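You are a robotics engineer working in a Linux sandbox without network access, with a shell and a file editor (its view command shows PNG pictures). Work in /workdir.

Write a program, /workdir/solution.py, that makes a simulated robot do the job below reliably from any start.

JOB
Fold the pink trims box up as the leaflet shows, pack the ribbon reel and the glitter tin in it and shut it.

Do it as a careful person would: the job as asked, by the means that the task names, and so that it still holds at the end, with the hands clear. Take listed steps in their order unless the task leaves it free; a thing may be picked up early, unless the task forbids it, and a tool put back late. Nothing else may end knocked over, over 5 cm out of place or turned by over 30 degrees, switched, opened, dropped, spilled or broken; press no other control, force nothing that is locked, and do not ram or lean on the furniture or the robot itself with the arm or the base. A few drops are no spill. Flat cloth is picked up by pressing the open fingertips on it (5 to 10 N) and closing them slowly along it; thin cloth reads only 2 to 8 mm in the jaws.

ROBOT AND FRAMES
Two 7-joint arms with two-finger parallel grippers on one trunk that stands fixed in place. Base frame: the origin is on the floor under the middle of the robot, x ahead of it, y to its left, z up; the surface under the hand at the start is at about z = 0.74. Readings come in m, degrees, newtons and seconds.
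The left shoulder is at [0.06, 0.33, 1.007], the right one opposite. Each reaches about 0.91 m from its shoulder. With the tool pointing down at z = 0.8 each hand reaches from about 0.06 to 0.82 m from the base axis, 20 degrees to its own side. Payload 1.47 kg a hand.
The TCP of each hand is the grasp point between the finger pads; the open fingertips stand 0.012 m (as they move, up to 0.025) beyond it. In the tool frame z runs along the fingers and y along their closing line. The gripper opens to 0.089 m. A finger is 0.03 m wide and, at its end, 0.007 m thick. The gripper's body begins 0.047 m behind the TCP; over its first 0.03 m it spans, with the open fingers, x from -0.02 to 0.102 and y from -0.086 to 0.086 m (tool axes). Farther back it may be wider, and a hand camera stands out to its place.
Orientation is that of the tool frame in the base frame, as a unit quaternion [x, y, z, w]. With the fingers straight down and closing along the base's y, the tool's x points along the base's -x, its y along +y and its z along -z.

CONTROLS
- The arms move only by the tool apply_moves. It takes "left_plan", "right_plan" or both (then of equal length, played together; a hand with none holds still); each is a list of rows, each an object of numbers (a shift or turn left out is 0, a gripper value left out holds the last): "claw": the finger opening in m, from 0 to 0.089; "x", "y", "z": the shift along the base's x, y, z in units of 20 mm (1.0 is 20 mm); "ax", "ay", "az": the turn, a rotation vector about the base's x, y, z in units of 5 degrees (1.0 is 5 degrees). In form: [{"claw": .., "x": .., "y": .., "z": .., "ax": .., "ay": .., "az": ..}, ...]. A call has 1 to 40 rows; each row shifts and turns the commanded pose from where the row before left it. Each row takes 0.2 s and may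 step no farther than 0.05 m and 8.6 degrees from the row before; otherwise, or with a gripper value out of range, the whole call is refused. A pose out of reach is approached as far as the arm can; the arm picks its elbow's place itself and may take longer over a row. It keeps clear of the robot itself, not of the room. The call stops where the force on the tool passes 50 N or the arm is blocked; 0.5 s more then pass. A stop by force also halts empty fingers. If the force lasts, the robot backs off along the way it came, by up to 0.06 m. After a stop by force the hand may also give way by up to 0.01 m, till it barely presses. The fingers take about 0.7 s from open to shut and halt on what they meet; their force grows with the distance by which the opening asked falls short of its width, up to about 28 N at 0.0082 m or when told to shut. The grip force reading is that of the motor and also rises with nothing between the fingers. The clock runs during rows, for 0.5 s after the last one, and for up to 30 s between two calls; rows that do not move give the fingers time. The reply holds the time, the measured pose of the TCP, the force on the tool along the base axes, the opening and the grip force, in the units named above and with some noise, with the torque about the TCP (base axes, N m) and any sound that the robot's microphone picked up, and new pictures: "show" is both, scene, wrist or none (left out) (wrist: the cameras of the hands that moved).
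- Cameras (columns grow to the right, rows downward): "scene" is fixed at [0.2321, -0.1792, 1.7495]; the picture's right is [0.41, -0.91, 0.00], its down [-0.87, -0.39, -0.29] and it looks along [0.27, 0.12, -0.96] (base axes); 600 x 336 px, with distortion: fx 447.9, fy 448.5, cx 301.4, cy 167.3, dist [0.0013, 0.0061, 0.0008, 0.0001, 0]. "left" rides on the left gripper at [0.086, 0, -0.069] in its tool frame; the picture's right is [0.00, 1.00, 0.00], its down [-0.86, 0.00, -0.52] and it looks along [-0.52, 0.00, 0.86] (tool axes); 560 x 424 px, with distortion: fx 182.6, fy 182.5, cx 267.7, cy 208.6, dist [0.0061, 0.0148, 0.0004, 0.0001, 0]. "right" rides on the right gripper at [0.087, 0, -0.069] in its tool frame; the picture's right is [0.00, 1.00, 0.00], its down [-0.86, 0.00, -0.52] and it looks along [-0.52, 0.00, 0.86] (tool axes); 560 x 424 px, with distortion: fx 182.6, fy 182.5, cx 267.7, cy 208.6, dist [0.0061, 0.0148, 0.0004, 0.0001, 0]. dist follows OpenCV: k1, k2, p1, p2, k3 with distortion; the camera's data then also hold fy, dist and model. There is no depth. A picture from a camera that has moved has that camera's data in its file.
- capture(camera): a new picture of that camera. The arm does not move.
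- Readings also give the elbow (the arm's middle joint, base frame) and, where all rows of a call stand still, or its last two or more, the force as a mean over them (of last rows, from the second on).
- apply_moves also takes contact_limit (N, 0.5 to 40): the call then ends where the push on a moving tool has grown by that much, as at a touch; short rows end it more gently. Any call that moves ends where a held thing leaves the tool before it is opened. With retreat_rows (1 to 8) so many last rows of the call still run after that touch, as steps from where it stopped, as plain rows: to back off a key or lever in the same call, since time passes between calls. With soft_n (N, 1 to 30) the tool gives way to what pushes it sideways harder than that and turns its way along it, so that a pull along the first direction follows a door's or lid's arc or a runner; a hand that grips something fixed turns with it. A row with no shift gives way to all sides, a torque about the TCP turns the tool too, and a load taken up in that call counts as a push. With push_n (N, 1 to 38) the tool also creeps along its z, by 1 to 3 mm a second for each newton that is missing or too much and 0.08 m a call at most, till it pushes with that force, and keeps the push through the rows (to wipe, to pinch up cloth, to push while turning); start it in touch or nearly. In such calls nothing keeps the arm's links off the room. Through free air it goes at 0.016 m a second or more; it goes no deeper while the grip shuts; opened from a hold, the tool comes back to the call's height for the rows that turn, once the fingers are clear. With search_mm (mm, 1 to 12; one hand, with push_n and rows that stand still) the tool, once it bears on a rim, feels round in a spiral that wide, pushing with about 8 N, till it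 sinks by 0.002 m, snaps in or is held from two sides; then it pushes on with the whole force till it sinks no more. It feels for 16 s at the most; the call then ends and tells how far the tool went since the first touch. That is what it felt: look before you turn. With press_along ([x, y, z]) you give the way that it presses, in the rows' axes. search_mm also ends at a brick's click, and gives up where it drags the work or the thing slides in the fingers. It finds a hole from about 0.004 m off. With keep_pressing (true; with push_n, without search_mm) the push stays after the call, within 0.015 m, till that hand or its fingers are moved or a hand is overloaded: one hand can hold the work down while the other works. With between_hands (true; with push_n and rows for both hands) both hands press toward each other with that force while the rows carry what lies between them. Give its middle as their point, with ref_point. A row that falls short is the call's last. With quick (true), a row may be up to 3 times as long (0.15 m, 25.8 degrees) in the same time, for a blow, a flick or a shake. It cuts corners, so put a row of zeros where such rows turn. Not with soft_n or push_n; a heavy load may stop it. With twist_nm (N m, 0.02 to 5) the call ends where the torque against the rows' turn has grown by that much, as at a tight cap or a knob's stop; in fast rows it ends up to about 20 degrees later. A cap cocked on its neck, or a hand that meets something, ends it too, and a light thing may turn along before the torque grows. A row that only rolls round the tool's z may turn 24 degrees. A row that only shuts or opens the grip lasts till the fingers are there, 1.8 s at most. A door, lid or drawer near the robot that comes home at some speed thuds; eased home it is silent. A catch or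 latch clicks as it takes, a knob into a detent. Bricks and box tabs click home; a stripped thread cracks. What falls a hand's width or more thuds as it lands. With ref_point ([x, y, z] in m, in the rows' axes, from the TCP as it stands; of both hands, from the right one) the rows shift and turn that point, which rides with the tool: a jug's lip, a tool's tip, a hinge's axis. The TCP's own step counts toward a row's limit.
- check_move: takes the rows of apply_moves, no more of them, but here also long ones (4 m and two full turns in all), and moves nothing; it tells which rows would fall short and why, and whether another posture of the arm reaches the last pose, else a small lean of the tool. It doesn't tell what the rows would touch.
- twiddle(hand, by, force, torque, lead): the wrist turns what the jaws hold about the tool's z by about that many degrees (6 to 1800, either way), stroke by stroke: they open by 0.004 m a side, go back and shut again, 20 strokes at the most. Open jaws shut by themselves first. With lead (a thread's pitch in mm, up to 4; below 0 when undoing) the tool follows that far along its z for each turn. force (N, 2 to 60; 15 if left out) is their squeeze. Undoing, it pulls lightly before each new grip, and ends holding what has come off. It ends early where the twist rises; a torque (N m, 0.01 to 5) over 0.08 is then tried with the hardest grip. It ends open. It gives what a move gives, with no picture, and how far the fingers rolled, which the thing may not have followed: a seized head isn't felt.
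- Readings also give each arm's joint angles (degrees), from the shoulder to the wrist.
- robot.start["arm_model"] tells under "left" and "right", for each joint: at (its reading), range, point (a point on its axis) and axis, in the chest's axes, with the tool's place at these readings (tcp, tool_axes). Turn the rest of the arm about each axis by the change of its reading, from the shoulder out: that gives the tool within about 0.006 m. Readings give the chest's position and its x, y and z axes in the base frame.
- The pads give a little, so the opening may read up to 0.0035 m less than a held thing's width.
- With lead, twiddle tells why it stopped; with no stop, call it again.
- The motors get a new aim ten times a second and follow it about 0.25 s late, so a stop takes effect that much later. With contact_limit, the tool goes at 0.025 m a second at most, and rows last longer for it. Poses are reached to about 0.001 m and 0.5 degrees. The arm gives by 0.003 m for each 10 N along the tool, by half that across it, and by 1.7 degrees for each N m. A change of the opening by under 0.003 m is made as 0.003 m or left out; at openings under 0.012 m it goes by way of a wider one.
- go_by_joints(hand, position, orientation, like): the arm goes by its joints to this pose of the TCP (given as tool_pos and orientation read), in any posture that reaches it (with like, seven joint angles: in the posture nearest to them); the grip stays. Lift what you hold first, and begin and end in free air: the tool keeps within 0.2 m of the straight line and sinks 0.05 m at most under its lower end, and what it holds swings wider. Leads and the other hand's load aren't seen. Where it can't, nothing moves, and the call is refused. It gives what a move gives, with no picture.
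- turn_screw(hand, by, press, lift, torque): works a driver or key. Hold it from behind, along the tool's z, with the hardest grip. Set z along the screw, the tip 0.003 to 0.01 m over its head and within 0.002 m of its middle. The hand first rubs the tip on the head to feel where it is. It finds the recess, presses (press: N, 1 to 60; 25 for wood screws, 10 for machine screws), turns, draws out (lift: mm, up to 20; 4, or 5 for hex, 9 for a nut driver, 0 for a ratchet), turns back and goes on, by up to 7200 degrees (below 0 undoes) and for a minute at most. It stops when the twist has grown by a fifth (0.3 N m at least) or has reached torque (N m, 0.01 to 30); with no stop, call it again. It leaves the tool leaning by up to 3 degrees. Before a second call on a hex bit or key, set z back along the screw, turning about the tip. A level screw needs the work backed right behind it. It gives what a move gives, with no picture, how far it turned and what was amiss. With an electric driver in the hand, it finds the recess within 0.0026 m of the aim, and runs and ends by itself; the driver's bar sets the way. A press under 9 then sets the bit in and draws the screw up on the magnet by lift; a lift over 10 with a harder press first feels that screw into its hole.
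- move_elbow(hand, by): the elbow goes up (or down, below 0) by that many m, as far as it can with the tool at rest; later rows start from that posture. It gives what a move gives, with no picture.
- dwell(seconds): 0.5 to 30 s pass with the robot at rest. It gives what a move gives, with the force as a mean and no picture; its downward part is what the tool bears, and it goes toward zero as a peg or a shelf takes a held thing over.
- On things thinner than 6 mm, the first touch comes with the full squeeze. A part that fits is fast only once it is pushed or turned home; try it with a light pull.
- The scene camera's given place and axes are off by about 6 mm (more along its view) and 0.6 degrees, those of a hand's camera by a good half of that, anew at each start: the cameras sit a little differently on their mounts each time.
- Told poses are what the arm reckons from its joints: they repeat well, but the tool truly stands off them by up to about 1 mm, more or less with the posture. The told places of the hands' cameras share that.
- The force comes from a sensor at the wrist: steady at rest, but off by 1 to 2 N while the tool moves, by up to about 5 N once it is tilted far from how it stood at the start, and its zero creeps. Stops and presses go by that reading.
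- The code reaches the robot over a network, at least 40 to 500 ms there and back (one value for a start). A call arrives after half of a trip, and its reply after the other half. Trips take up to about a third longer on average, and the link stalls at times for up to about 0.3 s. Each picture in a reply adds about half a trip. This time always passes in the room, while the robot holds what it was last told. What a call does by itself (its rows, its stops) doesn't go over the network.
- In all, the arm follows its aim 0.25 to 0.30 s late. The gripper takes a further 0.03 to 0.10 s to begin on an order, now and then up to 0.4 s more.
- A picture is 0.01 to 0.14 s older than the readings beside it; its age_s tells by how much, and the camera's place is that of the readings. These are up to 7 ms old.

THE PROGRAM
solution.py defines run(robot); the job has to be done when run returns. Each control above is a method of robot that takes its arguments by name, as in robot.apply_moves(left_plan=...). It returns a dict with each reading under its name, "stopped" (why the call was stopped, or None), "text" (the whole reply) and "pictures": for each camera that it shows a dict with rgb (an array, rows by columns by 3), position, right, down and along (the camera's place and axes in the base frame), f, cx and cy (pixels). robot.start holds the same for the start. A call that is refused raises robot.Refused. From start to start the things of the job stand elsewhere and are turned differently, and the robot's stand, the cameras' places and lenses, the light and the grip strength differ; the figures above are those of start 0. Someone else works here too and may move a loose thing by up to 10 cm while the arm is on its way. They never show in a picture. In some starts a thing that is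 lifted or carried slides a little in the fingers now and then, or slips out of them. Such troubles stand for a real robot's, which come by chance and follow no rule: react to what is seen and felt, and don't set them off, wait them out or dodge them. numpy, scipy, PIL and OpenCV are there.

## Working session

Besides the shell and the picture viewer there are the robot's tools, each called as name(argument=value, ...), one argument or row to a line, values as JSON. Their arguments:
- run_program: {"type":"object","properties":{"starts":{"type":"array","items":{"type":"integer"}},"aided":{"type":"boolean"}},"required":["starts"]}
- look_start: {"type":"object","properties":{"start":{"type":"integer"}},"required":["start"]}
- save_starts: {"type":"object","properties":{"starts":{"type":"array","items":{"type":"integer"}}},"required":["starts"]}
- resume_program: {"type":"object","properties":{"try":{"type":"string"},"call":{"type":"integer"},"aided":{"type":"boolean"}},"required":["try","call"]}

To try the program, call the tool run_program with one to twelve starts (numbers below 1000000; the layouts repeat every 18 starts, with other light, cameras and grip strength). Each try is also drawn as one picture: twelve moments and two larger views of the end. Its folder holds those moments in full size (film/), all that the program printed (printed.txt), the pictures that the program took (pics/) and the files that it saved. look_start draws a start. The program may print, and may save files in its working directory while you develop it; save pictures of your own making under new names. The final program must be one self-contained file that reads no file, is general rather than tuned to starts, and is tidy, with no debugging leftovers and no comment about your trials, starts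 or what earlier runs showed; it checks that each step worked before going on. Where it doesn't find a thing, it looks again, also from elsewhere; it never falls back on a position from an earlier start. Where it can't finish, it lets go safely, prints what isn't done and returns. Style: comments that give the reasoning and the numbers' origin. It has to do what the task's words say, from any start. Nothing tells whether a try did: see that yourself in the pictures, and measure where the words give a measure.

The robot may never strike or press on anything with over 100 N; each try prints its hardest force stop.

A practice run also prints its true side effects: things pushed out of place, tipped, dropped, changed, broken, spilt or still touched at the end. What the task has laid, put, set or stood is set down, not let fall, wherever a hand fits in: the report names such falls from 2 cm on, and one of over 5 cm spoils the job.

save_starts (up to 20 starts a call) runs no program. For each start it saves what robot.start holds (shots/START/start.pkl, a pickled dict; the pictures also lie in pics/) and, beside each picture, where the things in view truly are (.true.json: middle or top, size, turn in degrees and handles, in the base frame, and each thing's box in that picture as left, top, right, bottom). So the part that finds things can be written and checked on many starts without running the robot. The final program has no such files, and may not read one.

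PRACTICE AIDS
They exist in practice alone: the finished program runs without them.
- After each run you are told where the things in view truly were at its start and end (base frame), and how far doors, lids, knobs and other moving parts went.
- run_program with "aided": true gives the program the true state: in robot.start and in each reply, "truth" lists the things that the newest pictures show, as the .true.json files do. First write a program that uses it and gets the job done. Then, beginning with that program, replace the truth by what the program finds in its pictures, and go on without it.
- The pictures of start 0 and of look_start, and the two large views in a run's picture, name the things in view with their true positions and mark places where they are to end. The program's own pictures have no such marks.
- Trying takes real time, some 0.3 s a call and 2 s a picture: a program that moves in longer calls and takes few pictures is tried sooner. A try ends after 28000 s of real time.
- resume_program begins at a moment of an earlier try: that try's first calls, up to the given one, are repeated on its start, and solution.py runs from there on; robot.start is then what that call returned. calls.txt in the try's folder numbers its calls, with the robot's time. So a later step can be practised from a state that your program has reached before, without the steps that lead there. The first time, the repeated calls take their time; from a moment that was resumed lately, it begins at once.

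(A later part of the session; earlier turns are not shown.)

```bash
cd /workdir; cat src/c_rig.py; cat src/d_plan.py
```

```text
from b_sight import *

# ---------------------------------------------------------------------------------------
# Moving the hands.

ROW_KEYS = ("x", "y", "z", "ax", "ay", "az")
SHIFT_UNIT, TURN_UNIT = 20.0, 5.0


class Rig:
    """The robot in room coordinates, with a record of the poses last asked of it."""

    def __init__(self, robot):
        self.robot = robot
        self.reading = robot.start
        self.arms = {hand: Arm(robot.start, hand) for hand in HANDS}
        self.aim = {hand: self.pose(hand) for hand in HANDS}
        self.cameras = {}
        self.clicks = 0

    def pose(self, hand):
        p = np.array(self.reading[hand + "_tool_pos"]) * 1000 - TABLE * Z
        R = Rotation.from_quat(self.reading[hand + "_orientation"]).as_matrix()
        return Way(p, R, float(np.clip(self.reading[hand + "_width"] * 1000, 0, OPEN)))

    def force(self, hand):
        return np.array(self.reading[hand + "_wrist_force"])

    def joints(self, hand):
        return np.array(self.reading[hand + "_joint angles"])

    def note(self, reading):
        self.reading = reading
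        self.clicks += sum(line.count("click") for line in reading["text"].splitlines() if "heard" in line)

    def view(self, name, picture=None):
        picture = picture or self.robot.capture(camera=name)["pictures"][name]
        if name not in self.cameras:
            self.cameras[name] = Camera(name, picture)
        balls = [np.column_stack([self.arms[hand].balls(self.joints(hand), self.pose(hand).width)[0], ARM_RADII])
                 for hand in HANDS]
        return View(self.cameras[name], picture, np.vstack(balls))

    def rows(self, hand, ways, step, swing):
        """Rows through the poses, each with the number of the pose it leads to. The robot keeps
        two decimals, so the rows are rounded here and what is lost is carried on to the next."""
        p, R, width = self.aim[hand][:3]
        rows = []
        for number, way in enumerate(ways):
            p0, R0 = p, R
            spin = Rotation.from_matrix(way.R @ R0.T).as_rotvec(degrees=True)
            count = int(max(way.rows, np.ceil(np.linalg.norm(way.p - p0) / step),
                            np.ceil(np.linalg.norm(spin) / swing)))
            for part in np.arange(1, count + 1) / count:
                goal = Rotation.from_rotvec(spin * part, degrees=True) * Rotation.from_matrix(R0 @ R.T)
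                shift = np.round((p0 + (way.p - p0) * part - p) / SHIFT_UNIT, 2)
                twist = np.round(goal.as_rotvec(degrees=True) / TURN_UNIT, 2)
                p = p + shift * SHIFT_UNIT
                R = Rotation.from_rotvec(twist * TURN_UNIT, degrees=True).as_matrix() @ R
                row = dict(zip(ROW_KEYS, map(float, [*shift, *twist])))
                if abs(way.width - width) > 0.6:
                    row["claw"] = round(float(np.clip(way.width, 0, OPEN)) / 1000, 4)
                rows.append((row, number))
            width = way.width
        return rows, Way(p, R, width)

    def move(self, hand, ways, step=35, swing=8, holding=False, **options):
        """Take a hand through poses. Tells whether a touch that was asked for ended the move;
        any other stop is a Miss."""
        for _ in range(12):
            rows, end = self.rows(hand, ways, step, swing)
            for first in range(0, len(rows), 40):
                plan = [row for row, _ in rows[first:first + 40]]
                self.note(self.robot.apply_moves(**{hand + "_plan": plan}, **options))
                LOG(self, hand, end, options)  #DEV
                text = self.reading["text"]
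                if self.reading["stopped"] or "out of reach" in text:
                    break
            else:
                # A hand that presses finds its own depth.
                self.aim[hand] = self.pose(hand)._replace(width=end.width) if "push_n" in options else end
                return False
            self.aim[hand] = self.pose(hand)
            if "as much as was asked" in text:
                self.aim[hand] = self.aim[hand]._replace(width=end.width)
                return True
            # Card that pries at empty fingers passes for a held thing that is lost again.
            row = re.search(r"stopped in row (\d+)", text)
            if holding or "left the tool" not in text or not row:
                break
            ways = ways[rows[min(first + int(row[1]), len(rows)) - 1][1]:]
        raise Miss(f"the {hand} hand was stopped: {self.reading['stopped'] or 'out of reach'}")

    def shift(self, hand, by, width=None, rows=1, **options):
        aim = self.aim[hand]
        return self.move(hand, [Way(aim.p + by, aim.R, aim.width if width is None else width, rows)], **options)

    def jump(self, hand, way, joints):
        """Go to a pose by the joints, in the given posture."""
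        try:
            self.note(self.robot.go_by_joints(
                hand=hand, position=[float(v) for v in (way.p + TABLE * Z) / 1000],
                orientation=[float(v) for v in Rotation.from_matrix(way.R).as_quat()],
                like=[float(v) for v in joints]))
        except self.robot.Refused as refusal:
            raise Miss(f"the {hand} arm found no way: {refusal}") from None
        LOG(self, hand, way, {'like': joints})  #DEV
        if self.reading["stopped"]:
            self.aim[hand] = self.pose(hand)
            raise Miss(f"the {hand} arm was stopped: {self.reading['stopped']}")
        self.aim[hand] = way._replace(width=self.aim[hand].width)

    def wait(self, seconds):
        for part in np.diff(np.append(np.arange(0, seconds, 30), seconds)):
            self.note(self.robot.dwell(seconds=float(part)))

#DEV
class Dev:
    n=0; job=None; loud=False; tag=''; truth={}; new={}; file=None
np.set_printoptions(precision=1,suppress=True,linewidth=200)
def SAY(*a):
    if Dev.file is None: Dev.file=open('dev.txt','w',buffering=1)
    print('#%d'%Dev.n,*a,file=Dev.file)
def ANGLES(T=None):
    T=Dev.new if T is None else T
    ab=lambda n:''.join(w[0] for w in n.split()).upper() if ' ' in n else n
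    b=T.get('')
    return ' '.join('%s=%.0f'%(ab(n),q['now']) for n,q in sorted(T.items()) if abs(q.get('now',0))>0.9)+(' tilt%d'%b['tilt'] if b and b.get('tilt') else '')
def LOG(rig,hand,end,options):
    r=rig.reading
    ex=[l for l in r['text'].split('\n') if not l.startswith(('time','left_','right_','chest','left joints allow','right joints allow','stops so far'))]
    w=rig.pose(hand); B=Dev.job.box if Dev.job and Dev.job.box else Place(0,0,0)
    o='  %s tip%s e%s F%s w%.0f'%(hand[0],B.from_room(w.p+w.R[:,2]*tip_reach(w.width)),(w.p-end.p)@B.R,rig.force(hand)@B.R,w.width)
    if 'like' in options:
        d=np.abs(options['like']-rig.joints(hand)).max()
        o='  %s jump %s'%(hand[0],rig.joints(hand).round().astype(int))+(' LIKE %s'%np.round(options['like']).astype(int) if d>25 else '')
    if 'show' in options:
        import devlog; t=devlog.tplace(Dev.new)
        o+=' '+ANGLES()+(' box%s'%B.from_room([t.x,t.y,0])[:2] if t else '')
    if ex: o+=' :: '+' '.join(ex).replace('the force on the tool changed by as much as was asked; the commanded pose now lies on the row\'s line, as far along as the tool got','TOUCH')[:200]
    SAY(o)
from c_rig import *

# ---------------------------------------------------------------------------------------
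# Choosing hands and postures, and getting there.

SWIVELS = (0, -35, 35, -65, 65)
# Where each hand waits: on its own side, above everything but the leaflet.
PARKS = {"left": (300, 350, 230), "right": (240, -560, 230)}
GOOD = 35.0  # so many degrees or mm to spare are as good as any more


class Room:
    """What stands in the way: the leaflet, and upright blocks (place, half sizes, height)."""

    def __init__(self):
        self.leaflet = None
        self.table_front = 0.0  # the table is known to reach so near to the robot
        self.blocks = {"mast": (Place(-95, 0, 0), (35, 35), 1500),
                       "left pedestal": (Place(60, 330, 0), (60, 60), 250),
                       "right pedestal": (Place(60, -330, 0), (60, 60), 250)}

    def gaps(self, points):
        """How far each point is from the nearest of them."""
        gap = np.inf
        for place, half, height in self.blocks.values():
            beyond = np.abs(place.from_room(points)) - [*half, height]
            gap = np.minimum(gap, np.linalg.norm(np.maximum(beyond, 0), axis=-1) + np.minimum(beyond.max(-1), 0))
        if self.leaflet:
            # The sheet leans back on a stand, so all behind it counts as solid.
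            local = self.leaflet.from_room(points)
            before = local @ unit(np.cross(LEAFLET_RISE, V))
            gap = np.minimum(gap, np.maximum.reduce(
                [before, np.abs(local[..., 1]) - LEAFLET_HALF, local[..., 2] - LEAFLET_RISE[2]]))
        return gap


# One way of doing a thing: poses in the box frame, what the doer needs to know of it, a
# handicap in degrees or mm to spare, and how many last poses come after the hold has ended.
Option = namedtuple("Option", "ways detail handicap alone", defaults=[None, 0.0, 0])
Choice = namedtuple("Choice", "hand option joints")
Plan = namedtuple("Plan", "work hold spare")


class Planner:
    def __init__(self, rig, room):
        self.rig, self.room = rig, room
        self.out = list(HANDS)
        self.parks = {}
        for hand in HANDS:
            way = tips_at(PARKS[hand], upright(U), OPEN)
            self.parks[hand] = way, rig.arms[hand].solve(way.p, way.R, 0)[0][0]

    def postures(self, hand, box, options, swivels):
        """All options that a hand can follow with one of the swivels, coming from its waiting
        place: their numbers, first joint angles, what they have to spare, handicaps and balls."""
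        arm = self.rig.arms[hand]
        numbers = np.tile(np.arange(len(options)), len(swivels))
        swivels = np.repeat(swivels, len(options))
        p, R, width = (np.array([[way[i] for way in option.ways] for option in options])[numbers]
                       for i in range(3))
        joints, ease = arm.solve(box.to_room(p), box.R @ R, np.repeat(swivels, width.shape[1]))
        joints, ease = joints.reshape(*width.shape, 7), ease.reshape(width.shape).min(1)
        # Neighbouring poses must not lie on the two sides of a joint's dead zone.
        fit = (ease > 0) & (np.abs(np.diff(joints, axis=1)).max((1, 2), initial=0) < 120)
        numbers, swivels, width, joints, ease = (values[fit] for values in (numbers, swivels, width, joints, ease))

        parts = np.linspace(0.3, 0.85, 4)[:, None]
        path = np.concatenate([self.parks[hand][1] * (1 - parts) + joints[:, :1] * parts, joints], 1)
        balls = arm.balls(path, np.pad(width, [(0, 0), (4, 0)], "edge").ravel())
        waiting = self.rig.arms[other(hand)].balls(self.parks[other(hand)][1], OPEN)
        room = np.minimum.reduce([(self.room.gaps(balls) - ARM_RADII).min(1),
                                  (balls[..., 2] - ARM_RADII)[:, FINGER_BALLS:].min(1),
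                                  gaps(balls, ARM_RADII, waiting, ARM_RADII)])
        # The balls are a little larger than the robot, so a gap of nothing still has some to spare.
        spare = np.minimum(np.minimum(GOOD, ease), 2 * room.reshape(path.shape[:2]).min(1) + 15)
        handicaps = np.array([option.handicap for option in options])[numbers] + 0.08 * np.abs(swivels)
        return numbers, joints[:, 0], spare, handicaps, balls.reshape(*path.shape[:2], len(ARM_RADII), 3)

    def choose(self, box, works, holds=None, pairing=None, hands=HANDS):
        """Pick a working hand and one of `works`, and for the other hand one of `holds`, so that
        both have the most to spare. `pairing(work, points)` gives a further handicap for
        holding at each of the points."""
        best, plan = -np.inf, Plan(None, None, 0)
        if holds is not None:
            # Card that juts out over the table's edge cannot be pressed on.
            holds = [hold for hold in holds if hold.detail.side
                     or box.to_room(hold.detail.point)[0] > self.room.table_front]
            if not holds:
                return plan
        for hand in hands:
            numbers, joints, spare, handicaps, balls = self.postures(hand, box, works, SWIVELS)
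            holding = None
            for i in np.argsort(handicaps - spare)[:16]:
                if spare[i] - handicaps[i] <= best or spare[i] <= 0:
                    continue
                work = Choice(hand, works[numbers[i]], joints[i])
                if holds is None:
                    best, plan = spare[i] - handicaps[i], Plan(work, None, spare[i])
                    continue
                holding = holding or self.postures(other(hand), box, holds, SWIVELS[:3])
                hold_numbers, hold_joints, hold_spare, hold_handicaps, hold_balls = holding
                shared = balls[i, :balls.shape[1] - work.option.alone]
                apart = gaps(hold_balls[:, -1], ARM_RADII, shared, np.tile(ARM_RADII, len(shared)))
                least = np.minimum(np.minimum(hold_spare, spare[i]), 1.5 * apart)
                scores = np.where(least > 0, least - handicaps[i] - hold_handicaps, -np.inf)
                if pairing:
                    scores -= pairing(work.option.detail, np.array([hold.detail.point for hold in holds]))[hold_numbers]
                if scores.max(initial=-np.inf) > best:
                    top = scores.argmax()
                    hold = Choice(other(hand), holds[hold_numbers[top]], hold_joints[top])
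                    best, plan = scores[top], Plan(work, hold, least[top])
        self.score = best  #DEV
        return plan

    def rise(self, hand, height):
        """Lift a hand until all of it is so high: straight up, unless the arm has to draw in."""
        for slope in (0, 0.4, 0.8):
            pose = self.rig.pose(hand)
            short = height - underside(pose)
            inward = unit((self.rig.arms[hand].points[0] - pose.p) * [1, 1, 0])
            try:
                if short > 10:
                    self.rig.shift(hand, short * (Z + slope * inward))
                return
            except Miss:
                if self.rig.reading["stopped"]:
                    raise

    def travel(self, hand, way, joints):
        """Go by the joints; if the robot finds no way, go in two halves."""
        try:
            self.rig.jump(hand, way, joints)
        except Miss:
            if self.rig.reading["stopped"]:
                raise
            middle = (self.rig.joints(hand) + joints) / 2
            p, R, *_ = self.rig.arms[hand].forward(middle)
            self.rig.jump(hand, Way(p[0] + 40 * Z, R[0], way.width), middle)
            self.rig.jump(hand, way, joints)

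    def withdraw(self, height, keep=None):
        """Send the hands back to their waiting places, the last to come going first."""
        for hand in [hand for hand in self.out[::-1] if hand != keep]:
            self.rise(hand, height)
            self.travel(hand, *self.parks[hand])
            self.out.remove(hand)

    def enter(self, box, choice):
        """Bring a hand from its waiting place to the first pose of its option."""
        if choice is None:
            raise Miss("no posture of the arms reaches there")
        way = box.carry(choice.option.ways[0])
        if abs(way.width - self.rig.aim[choice.hand].width) > 0.6:
            self.rig.shift(choice.hand, 0, way.width)
        self.out.append(choice.hand)
        self.travel(choice.hand, way, choice.joints)
```

```bash
cd /workdir; cat src/e_moves.py; cat src/f_bench.py
```

```text
from d_plan import *

# ---------------------------------------------------------------------------------------
# The hands' paths, in the box frame. An open finger folds inward under a push on its back
# or its end, so card is pushed either with a pad or with both fingers shut together.


class Edge(namedtuple("Edge", "hinge out length along camera")):
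    """A free edge, `length` out from its crease, as one finger of an open hand lifts it.
    `along` is the way of that finger's rear corner, `camera` the side of the hand's camera."""

    def scooping(self, corner, depth, z, tilt, roll, yaw, rows):
        """The pad's front (-1) or rear (1) corner, `depth` in from the edge and z above the table."""
        sense = np.cross(self.out, self.along) @ Z
        R = turn(Z, yaw * sense) @ lean(self.out, tilt) @ lean(self.along, roll) @ upright(self.camera)
        point = self.hinge + (self.length - depth) * self.out + 15 * corner * self.along + z * Z
        return pad_at(point, R, OPEN, self.out, rows, corner * self.along)

    def beside(self, depth, z):
        """The pad faces the edge, with its front corner lowest and nearest."""
        return self.scooping(-1, depth, z, 10, -3, -5, 3)

    def under(self, depth, z):
        """Card that lies flat offers no gap. But pressed against the edge, the front corner
        lifts it by friction as the finger rolls; the rear corner stays on the table, is then
        turned in under the lifted edge, and takes it on its leaning pad."""
        return [self.scooping(-1, depth, z + 30 * sin(14), 13, 14, -5, 3),
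                self.scooping(1, depth + 1, z + 1.3, 22, 14, 3, 2),
                self.scooping(1, depth + 2.5, z + 4, 25, 7, 2, 2)]

    def point(self, angle, radius):
        """A point on the panel's outer face when it stands at an angle."""
        return (self.hinge + self.out * (radius * cos(angle) + CARD / 2 * sin(angle))
                + Z * (CARD / 2 + radius * sin(angle) - CARD / 2 * cos(angle)))

    def carrying(self, angle, rows=1):
        """The pad leans 25 degrees under the edge, with its end a little below it, and keeps
        3 mm of push in hand for the give of the arm."""
        slope = max(angle, 65)
        inset = min(1, 0.3 + angle / 45) * (6 + 0.06 * self.length)
        end = self.point(angle, self.length) - inset * (cos(slope) * self.out + sin(slope) * Z) - 3 * self.out
        return pad_at(end, lean(self.out, 25) @ upright(self.camera), OPEN, self.out, rows)

    def arc(self, first, last):
        """From the first angle to the last: in steps of 8 mm while the edge is low, then longer."""
        angles = [first]
        while angles[-1] < last:
            step = np.degrees(8 / self.length) if len(angles) < 5 else min(12, np.degrees(28 / self.length))
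            angles.append(min(last, angles[-1] + step))
        return [self.carrying(angle) for angle in angles]

    def pressing(self, angle, tilt=10, rows=2):
        """The shut fingers on the outer face, 9 mm from the edge."""
        return tips_at(self.point(angle, self.length - 9), lean(self.out, tilt) @ upright(self.camera), 0, rows)


def ear_way(side, end, R, angle, rows=2):
    """Shut fingers against an ear that is folded in by an angle, 38 mm from its crease."""
    along = end * V * cos(angle) - side * U * sin(angle)
    normal = side * U * cos(angle) + end * V * sin(angle)
    # The two fingers together are 30 by 22 mm across, and their last 32 mm are beside the ear.
    clear = CARD / 2 + np.abs(normal @ R) @ [15, 11, 16]
    middle = [side * SIDE_HINGE, end * EAR_HINGE, 38] + 38 * along + clear * normal
    return tips_at(middle + 16 * R[:, 2], R, 0, rows)


def on_front_wall(angle, radius):
    return Edge(-WALL_HINGE * V, -V, 0, U, U).point(angle, radius)


def on_inner_wall(angle, radius=40):
    """A point on the inner wall, bent by an angle from the upright front wall. The 7 mm of
    the wall's top take the first 80% of the bend."""
    top = min(90, 0.8 * angle)
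    return np.array([0, -WALL_HINGE + 7.2 * sin(top) + radius * sin(angle) - CARD / 2 * cos(angle),
                     WALL_HEIGHT + 1 + 7.2 * cos(top) + radius * cos(angle) + CARD / 2 * sin(angle)])


def jaws_at(front, rear, camera, rows=2):
    """The ends of the two pads at two points, the one before the other."""
    span = rear - front
    R = lean(-V, np.degrees(np.arctan2(span[2], span[1]))) @ upright(camera)
    return tips_at((front + rear) / 2, R, np.linalg.norm(span), rows)


def creasing_ways(camera, wall):
    """Shut fingers push the straight front wall upright from the angle `wall`, and take the inner
    wall over the ears. Let go, all would spring back; so the rear finger stays on the inner wall
    while the front one opens, passes over the top and comes down before the front wall."""
    def shut(point, angle, tilt):
        # The shut fingers are 10 mm thick at their end, and 22 mm from 6 mm above it.
        facing = np.array([0, -cos(angle), sin(angle)])
        clear = max(5 * abs(cos(angle + tilt)), 11 * abs(cos(angle + tilt)) - 6 * abs(sin(angle + tilt)))
        return tips_at(point + clear * facing, lean(-V, tilt) @ upright(camera), 0, 2)

    ways = [shut(on_front_wall(wall, 111) - [0, 11, 16], -20, 20)]
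    ways += [shut(on_front_wall(angle, 94), angle - 90, tilt) for angle, tilt in ((max(60, wall), 20), (75, 20), (90, 10))]
    ways += [shut(on_inner_wall(angle, 39), angle, tilt) for angle, tilt in (
        (25, 5), (50, 5), (70, 0), (90, 0), (105, 0), (120, 0), (135, -4), (150, -8), (150, -8), (135, -12), (122, -17), (110, -22))]
    return ways + [pad_at(on_inner_wall(110, 37), lean(-V, tilt) @ upright(camera), width, V, 2) for tilt, width in (
        (-22, 14), (-22, 26), (-22, 38), (-22, 50), (-20, 60), (-5, 60), (10, 60), (25, 58))]


def roof_ways(camera, wall):
    """For a wall that was creased before and stands like a roof, leaning out at the angle `wall`:
    the open hand comes over its ridge and stands it upright with the front pad."""
    R = lean(-V, 40) @ upright(camera)
    start = pad_at(on_front_wall(wall, 36) - 12 * (cos(40) * V + sin(40) * Z), R, OPEN, -V)
    ways = [start._replace(p=start.p - 45 * R[:, 2]), start]
    ways += [pad_at(on_front_wall(angle, 38), R, OPEN, -V, 4) for angle in np.linspace(wall, 90, 4)]
    return ways + [jaws_at(on_front_wall(90, low), on_inner_wall(angle), camera, 8)
                   for angle, low in ((55, 26), (80, 20), (100, 13))]


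def closing_ways(camera):
    """The jaws close the two walls like a book."""
    return [*(jaws_at(on_front_wall(90, low), on_inner_wall(angle, radius), camera, 3)
              for angle, radius, low in ((112, 39, 12), (124, 41, 9), (136, 44, 5))), astride(camera, 35, 3)]


def astride(camera, width, rows=2):
    """The jaws round the foot of the rolled wall, 2.5 mm above the base; the front pad stays at
    the wall, whose three layers (wall, ears, inner wall) stop them."""
    front = on_front_wall(90, CARD + 1)
    return jaws_at(front, front + max(width, 3 * CARD) * V, camera, rows)._replace(width=width)


def aside(ways, u, tilt):
    """The same poses farther along the front wall, leaning along it about a corner of the tips."""
    return [tips_at(way.p + tip_reach(way.width) * way.R[:, 2] + [u, 0, 15 * abs(sin(tilt))],
                    lean(U, tilt) @ way.R, way.width, way.rows) for way in ways]


def on_lid(angle, radius, depth=-CARD / 2, wall=90):
    """A point `radius` from the lid's crease and `depth` under it, with the back wall at `wall`."""
    slope = wall + angle
    return np.array([0, WALL_HINGE + WALL_HEIGHT * cos(wall) + radius * cos(slope) - depth * sin(slope),
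                     CARD / 2 + WALL_HEIGHT * sin(wall) + radius * sin(slope) + depth * cos(slope)])


def lid_way(camera, angle, radius, tilt, width=OPEN, rows=2, wall=90):
    """The rear finger's pad on the outside of the lid, the hand leaning to the front."""
    return pad_at(on_lid(angle, radius, wall=wall), lean(-V, tilt) @ upright(camera), width, V, rows)


def swing_way(camera, wall, angle):
    """That pad near the edge of a lid that is still steep. The hand leans with the lid, so
    that the other finger stays off the flap."""
    return lid_way(camera, angle, 119, np.clip((wall + angle) / 2 - 55, -25, 10), wall=wall)


def tuck_way(camera, angle):
    """One pad on the lid and the other on its flap. From 100 degrees on the flap passes inside
    the front wall; the other 24 allow for the light box sliding away from the push."""
    return jaws_at(on_lid(angle, 134.5 + 30 * cos(124), 30 * sin(124)), on_lid(angle, 97), camera)


def pressing_poses(points):
    """Poses of a shut hand whose fingertips rest on the given points, leaning every way."""
    for point, tilt, toward, camera in product(points, (20, 32, 44), range(0, 360, 30), range(0, 360, 45)):
        R = lean(heading(toward), tilt) @ upright(heading(camera))
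        # The two shut fingertips make a face of 30 by 10 mm, which touches with its lowest corner.
        low = R @ [-15 * np.sign(R[2, 0].round(3)), -5 * np.sign(R[2, 1].round(3)), 0]
        yield tips_at(point - low, R, 0), point, tilt


def view_way(target, side, tilt, height):
    """A hand's camera above a target, to the given side of it. The fingers hide what lies more
    than 40 degrees ahead of straight down and the picture ends 18 degrees behind, so the target
    is put 15 degrees ahead."""
    R = lean(side, tilt) @ upright(side)
    eye = target + height * Z + side * height * np.tan(np.radians(15 + tilt))
    return Way(eye - R @ CAMERA_MOUNT, R, OPEN)
from e_moves import *

# ---------------------------------------------------------------------------------------
# What all steps have in common: looking at the box, holding it, and moving it within reach.

ATTEMPTS = 5
DOWN = [0.0, 0.0, -1.0]
EASY = 18.0  # with less to spare than this, the box is first slid to a handier place
# Where the hands look from when a thing is not in the pictures so far.
LOOKOUTS = [((430, -180), U), ((430, 150), U), ((620, -150), -U), ((600, 150), -U), ((380, -380), U)]

# Where the box is held, and which side is pinched there (0: it is pressed down instead).
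Hold = namedtuple("Hold", "point side")


class Bench:
    def __init__(self, robot):
        self.rig, self.room = Rig(robot), Room()
        self.planner = Planner(self.rig, self.room)
        self.box = self.board = None
        self.angles = {}  # of the panels that are off the table
        self.outcomes = []  # how the last attempt may have left them, the hoped-for way first
        self.views = []  # from the last survey
        self.pinching = None  # the hand that has a side between its fingers, and that side
        self.carrying = None  # the hand that has the reel or the tin
        self.attempt = 0
        self.dice = np.random.default_rng(0)

    def angle(self, name):
        return self.angles.get(name, 0)

    def go(self, hand, ways, **options):
        return self.rig.move(hand, [self.box.carry(way) for way in ways], **options)

    def top(self):
        """A height at which a hand passes over the card."""
        return 55 + max(25, *(card_points({**self.angles, **state}, 60)[:, 2].max() for state in ({}, *self.outcomes)))

    def hover(self, way, top=None):
        return raised(way, max(0, (top or self.top()) - underside(way)))

    def let_go(self):
        """Put down what is carried, free the card and send both hands away."""
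        if self.carrying:
            hand, self.carrying = self.carrying, None
            pose = self.rig.pose(hand)
            if pose.width > DISC_WIDTH - 6:
                self.rig.shift(hand, (tip_reach(pose.width) - pose.p[2]) * Z, contact_limit=3, holding=True)
                self.rig.shift(hand, 0, pose.width + 12)
        if self.pinching:
            hand = self.pinching[0]
            self.planner.withdraw(self.top(), keep=hand)
            self.rig.shift(hand, 0, 46, rows=4)
            self.pinching = None
        self.planner.withdraw(self.top())

    # -- looking

    def look_at(self, target, sides, height=300, hands=HANDS, slant=0):
        """A picture of a spot in the room from above, if possible from one of the given sides
        and with the hand leaning by `slant`."""
        height = max(height, self.top() + 110)
        options = [Option([view_way(np.array([*target[:2], 0]), heading(angle), tilt, height)], None,
                          0.4 * abs(tilt - slant) + 15 * (1 - max(heading(angle) @ side for side in sides)))
                   for angle, tilt in product(range(0, 360, 15), (0, 15, 30))]
        choice = self.planner.choose(Place(0, 0, 0), options, hands=hands).work
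        self.planner.withdraw(self.top())
        self.planner.enter(Place(0, 0, 0), choice)
        return self.rig.view(choice.hand)

    def seek(self, what, find, least, views):
        """Find a thing in the views, or else in further ones taken from elsewhere."""
        place, score = find(views)
        for target, side in LOOKOUTS:
            if score >= least:
                break
            SAY('seek', what, np.array(place), '%.2f' % score)  #DEV
            views = [*views[-2:], self.look_at(target, [side])]
            place, score = find(views)
        FOUND(what, place, score, views)  #DEV
        if score < least:
            raise GiveUp(f"the {what} is nowhere to be seen")
        return place

    def look_round(self):
        """Find everything. The flat blank, seen from several sides, also tells how the cameras
        sit on their mounts."""
        self.let_go()
        views = [self.rig.view("scene")]
        box = self.seek("box", lambda views: find_box(views, {}), 0.85, views)
        self.room.leaflet = self.seek("leaflet", find_leaflet, 0.55, views)
        for hand, angle in product(HANDS, (0, 120, 240)):
            views.append(self.look_at(box.to_room(60 * V), [heading(angle)], hands=[hand]))
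        box = find_box(views[1:], {})[0]
        box, _, share = fit_box(views, box, {}, list(self.rig.cameras.values()), (16, 12, 9, 6, 4, 3, 3))
        SEEN(self, 'calib', box, {}, share, views)  #DEV
        if share < 0.85:
            for camera in self.rig.cameras.values():
                camera.mount = np.zeros(6)
            raise Miss("the pictures of the blank do not agree")
        self.room.leaflet = self.seek("leaflet", find_leaflet, 0.55, views)
        self.board = self.seek("board", find_board, 0.7, views)
        self.look_at_board(DISC_HEIGHT)
        self.room.table_front = min(self.board.to_room(rectangle(*BOARD_HALF, 90))[:, 0].min(), box.x - 110)
        self.box = box

    def look_at_board(self, load):
        """Find the board again from straight above; the hands keep clear of `load` mm over it."""
        view = self.look_at(self.board, [U, -U], 260)
        self.board = self.seek("board", find_board, 0.7, [view])
        self.room.blocks["board"] = self.board, BOARD_HALF, BOARD_TOP + load
        return view

    def survey(self):
        """With the hands away, see where the box is and what the last attempt did to it."""
        for _ in range(ATTEMPTS):
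            try:
                self.let_go()
                views = [self.rig.view("scene"), self.look_at(self.box.to_room(50 * V), [self.box.R @ U, self.box.R @ -U])]
                state = self.outcomes[0] if self.outcomes else {}
                if "lid" in state:  # from above, a raised lid is seen edge on
                    views += [self.look_at(self.box, [self.box.R @ side], 200, slant=30) for side in (U, -U)]
                box, fitted, share = fit_box(views, self.box, {**self.angles, **state})
                # A wrong guess at the folds pulls the fit aside, so the two are improved in turn.
                for _ in range(3):
                    guess, state = state, likeliest(views, box, self.angles, self.outcomes or [{}])
                    box, fitted, share = fit_box(views, box, {**self.angles, **state})
                    if state == guess:
                        break
                SEEN(self, 'survey', box, fitted, share, views)  #DEV
                if share > 0.7:
                    self.angles.update({name: fitted.get(name, 0) for name in state})
                    self.box, self.outcomes, self.views = box, [], views
                    return
                self.box = self.seek("box", lambda views: find_box(views, {**self.angles, **state}), 0.7, views)
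            except Miss as miss:
                print(f"While looking at the box: {miss}.")
        raise GiveUp("the box does not look as it should")

    def glance(self, hand):
        """From just above the work: is the box still there, and has the hold shifted it?"""
        angles = dict(self.angles)
        if self.pinching:
            angles[named(self.pinching[1]) + " side"] = 90
        views = [self.rig.view(hand)]
        box, fitted, share = max((fit_box(views, self.box, angles, reaches=reaches)
                                  for reaches in ((5, 3, 3), (12, 9, 6, 4, 3))), key=lambda fit: fit[2])
        SEEN(self, 'glance', box, fitted, share, views)  #DEV
        shift = np.subtract(box, self.box)
        size = np.linalg.norm(shift * [1, 1, 2])  # a degree is 2 mm at the rim
        if share < 0.55 or size > 15:
            raise Miss("the box is not where it was")
        # One close picture is good to 2 mm and a survey to 0.7 mm, so small shifts count for little.
        self.box = Place(*(self.box + shift * size ** 2 / (size ** 2 + 2.5 ** 2)))

    # -- holding

    def raised_card(self, sweeps):
        card = np.vstack([card_points({**self.angles, **state}, 12) for state in ({}, *sweeps)])
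        return card[card[:, 2] > 12]

    def presses(self, points, sweeps):
        """Ways of pressing on one of the points, clear of the card in the states `sweeps`."""
        poses, top = list(pressing_poses(np.array(points, float))), self.top()
        room = gaps(hand_balls(*zip(*(way[:3] for way, _, _ in poses))), HAND_RADII, self.raised_card(sweeps))
        return [Option([self.hover(way, top), way], Hold(point, 0), 0.12 * tilt + max(0, 20 - 2 * gap))
                for (way, point, tilt), gap in zip(poses, room) if gap > 0]

    def pinches(self, sides, spots, toward, tilts, sweeps=(), width=56):
        """Ways of pinching a side at one of the spots (v, z), the hand leaning along it."""
        options, top = [], self.top()
        for side in sides:
            card = self.raised_card([{**state, named(side) + " side": 90} for state in ({}, *sweeps)])
            # The fingers straddle their own wall, upright or still leaning outward.
            others = card[card[:, 0] * side < SIDE_HINGE - 14]
            for (v, z), tilt, camera in product(spots, tilts, (V, -V)):
                point, R = np.array([side * SIDE_HINGE, v, z]), lean(toward, tilt) @ upright(camera)
                wide, shut = tips_at(point + 3 * side * U, R, width), tips_at(point, R, 0, 3)
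                balls = hand_balls(*zip(wide[:3], shut[:3]))
                gap = min(gaps(balls[:, :FINGER_BALLS], HAND_RADII[:FINGER_BALLS] - 3, others).min(),
                          gaps(balls[:, FINGER_BALLS:], HAND_RADII[FINGER_BALLS:], card).min())
                if gap > -2:
                    options.append(Option([self.hover(wide, top), wide, shut], Hold(point, side),
                                          0.12 * abs(tilt) + max(0, 10 - 2 * gap)))
        return options

    def press(self, hand, pose, force):
        if self.go(hand, [raised(pose, 62)]) or self.go(hand, [raised(pose, 3)], contact_limit=5):
            raise Miss("the holding hand met something on its way down")
        free = self.rig.force(hand)
        press = dict(push_n=force, keep_pressing=True, press_along=DOWN)
        self.rig.shift(hand, 0, rows=4, **press)
        # A leaning hand also pushes sideways, which would use up the friction; it gives 1 mm for 2 N.
        self.rig.shift(hand, (self.rig.force(hand) - free) * [0.5, 0.5, 0], rows=3, **press)

    def pinch(self, hand, side, wide, shut):
        if self.go(hand, [raised(wide, 45)]) or self.go(hand, [wide], contact_limit=5):
            raise Miss("the holding hand met something on its way down")
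        self.pinching = hand, side
        # The fingertips reach farther as they close, so the hand backs off step by step.
        closing = [Way(wide.p + (shut.p - wide.p) * np.sqrt(part), wide.R, wide.width * (1 - part))
                   for part in (0.2, 0.4, 0.6, 0.75)]
        self.go(hand, [*closing, shut])
        if not 1.5 < self.rig.pose(hand).width < 7:
            raise Miss("the fingers did not get hold of the side")

    def plan(self, works, holds=None, pairing=None, movable=True):
        """Choose how to do a thing; if it is hard to reach, slide the box to a better place first.
        Later attempts add chance to the handicaps, so that they try other ways."""
        def shaken(options):
            return [option._replace(handicap=option.handicap + self.dice.uniform(0, 8 * self.attempt))
                    for option in options]

        top = self.top()
        works = shaken([option._replace(ways=[self.hover(option.ways[0], top), *option.ways]) for option in works])
        holds = holds and shaken(holds)
        plan = self.planner.choose(self.box, works, holds, pairing)
        if movable and plan.spare < EASY and self.raised_sides():
            best, way_there = plan.spare + 8, None
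            for route in self.routes():
                spare = self.planner.choose(route[-1], works, holds, pairing).spare
                SAY('  place', np.array(route[-1]), 'spare %.0f, here %.0f' % (spare, plan.spare))  #DEV
                if spare > best:
                    best, way_there = spare, route
                if best > EASY + 8:
                    break
            if way_there:
                self.drag(way_there)
                plan = self.planner.choose(self.box, works, holds, pairing)
        PLANNED(self, plan)  #DEV
        return plan

    def set_up(self, works, holds=None, pairing=None, press=22, movable=True):
        """Take hold of the box, and bring the working hand over the start of its path."""
        work, hold, _ = self.plan(works, holds, pairing, movable)
        self.planner.withdraw(self.top())
        if hold:
            self.planner.enter(self.box, hold)
            self.glance(hold.hand)
            if hold.option.detail.side:
                self.pinch(hold.hand, hold.option.detail.side, *hold.option.ways[1:])
            else:
                self.press(hold.hand, hold.option.ways[1], press)
        self.planner.enter(self.box, work)
        self.glance(work.hand)
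        self.go(work.hand, work.option.ways[:1])
        return work.hand, work.option.detail

    # -- moving the box

    def raised_sides(self):
        return [side for side in (1, -1) if self.angle(named(side) + " side") > 55]

    def clearances(self, places):
        """For rows of x, y and yaw: the gap between the card and the other things."""
        x, y, yaw = np.transpose(places)[:, :, None]
        u, v, z = card_points(self.angles, 30).T
        spots = np.dstack([x + cos(yaw) * u - sin(yaw) * v, y + sin(yaw) * u + cos(yaw) * v, z + 0 * x])
        return self.room.gaps(spots).min(1)

    def routes(self):
        """Clear routes to some different places for the box, the handiest first. By the arms'
        model, all steps are easy with the box square to the robot, 450 mm ahead, its lid 160 mm
        to the right or 80 mm to the left, and 225 mm or more before the leaflet."""
        square = self.box.yaw - wrap(2 * self.box.yaw) / 2
        places = np.array(list(product(np.arange(self.room.table_front + 110, 660, 15), range(-360, 120, 15),
                                       square + np.array([0, -20, 20, -40, 40]))))
        places = places[self.clearances(places) > 15]
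        x, y, yaw = places.T
        cramping = np.maximum(0, 225 + self.room.leaflet.from_room(places * [1, 1, 0])[:, 0])
        costs = np.abs(x - 450) + np.abs(y + 40 + 70 * cos(square)) + 2 * np.abs(yaw - square) + 2 * cramping
        parts = np.linspace(0, 1, 7)[1:, None]
        start = np.array(self.box)
        least = min(8, self.clearances([start])[0])
        for _ in range(14):
            if not np.isfinite(costs).any():
                return
            goal = places[costs.argmin()]
            costs[np.linalg.norm((places - goal) * [1, 1, 2.4], axis=1) < 45] = np.inf
            for bulge in product((0, -20, 20, -45), (0, -25, 25, -55)):
                route = start + (goal - start) * parts + 4 * parts * (1 - parts) * [*bulge, 0]
                if self.clearances(route).min() >= least:
                    yield [Place(*place) for place in route]
                    break

    def drag(self, route):
        """Take the box by a raised side and slide it along a route."""
        def along(way):
            return [Way(self.box.from_room(place.to_room(way.p)), self.box.R.T @ place.R @ way.R, way.width)
                    for place in route]

        pinches = self.pinches(self.raised_sides(), [(0, 28)], V, (0, -20, 20), width=46)
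        hand, (side, wide, shut) = self.set_up([
            Option([wide, shut, *along(shut)[1::2], along(above)[-1]], (hold.side, wide, shut), handicap)
            for (above, wide, shut), hold, handicap, _ in pinches], movable=False)
        self.pinch(hand, side, wide, shut)
        self.go(hand, along(raised(shut, 0.5)), step=15, swing=2)
        self.box = route[-1]
        self.survey()

    def until(self, what, done, attempt):
        """Make attempts at a step until it is seen to be done."""
        for self.attempt in range(ATTEMPTS):
            if done():
                return
            STEP(self, what)  #DEV
            try:
                attempt()
            except Miss as miss:
                print(f"While trying to {what}: {miss}.")
                SAY('MISS', miss)  #DEV
            if self.box:
                self.survey()
        if not done():
            raise GiveUp(f"{ATTEMPTS} attempts to {what} failed")

#DEV
from devlog import *
```

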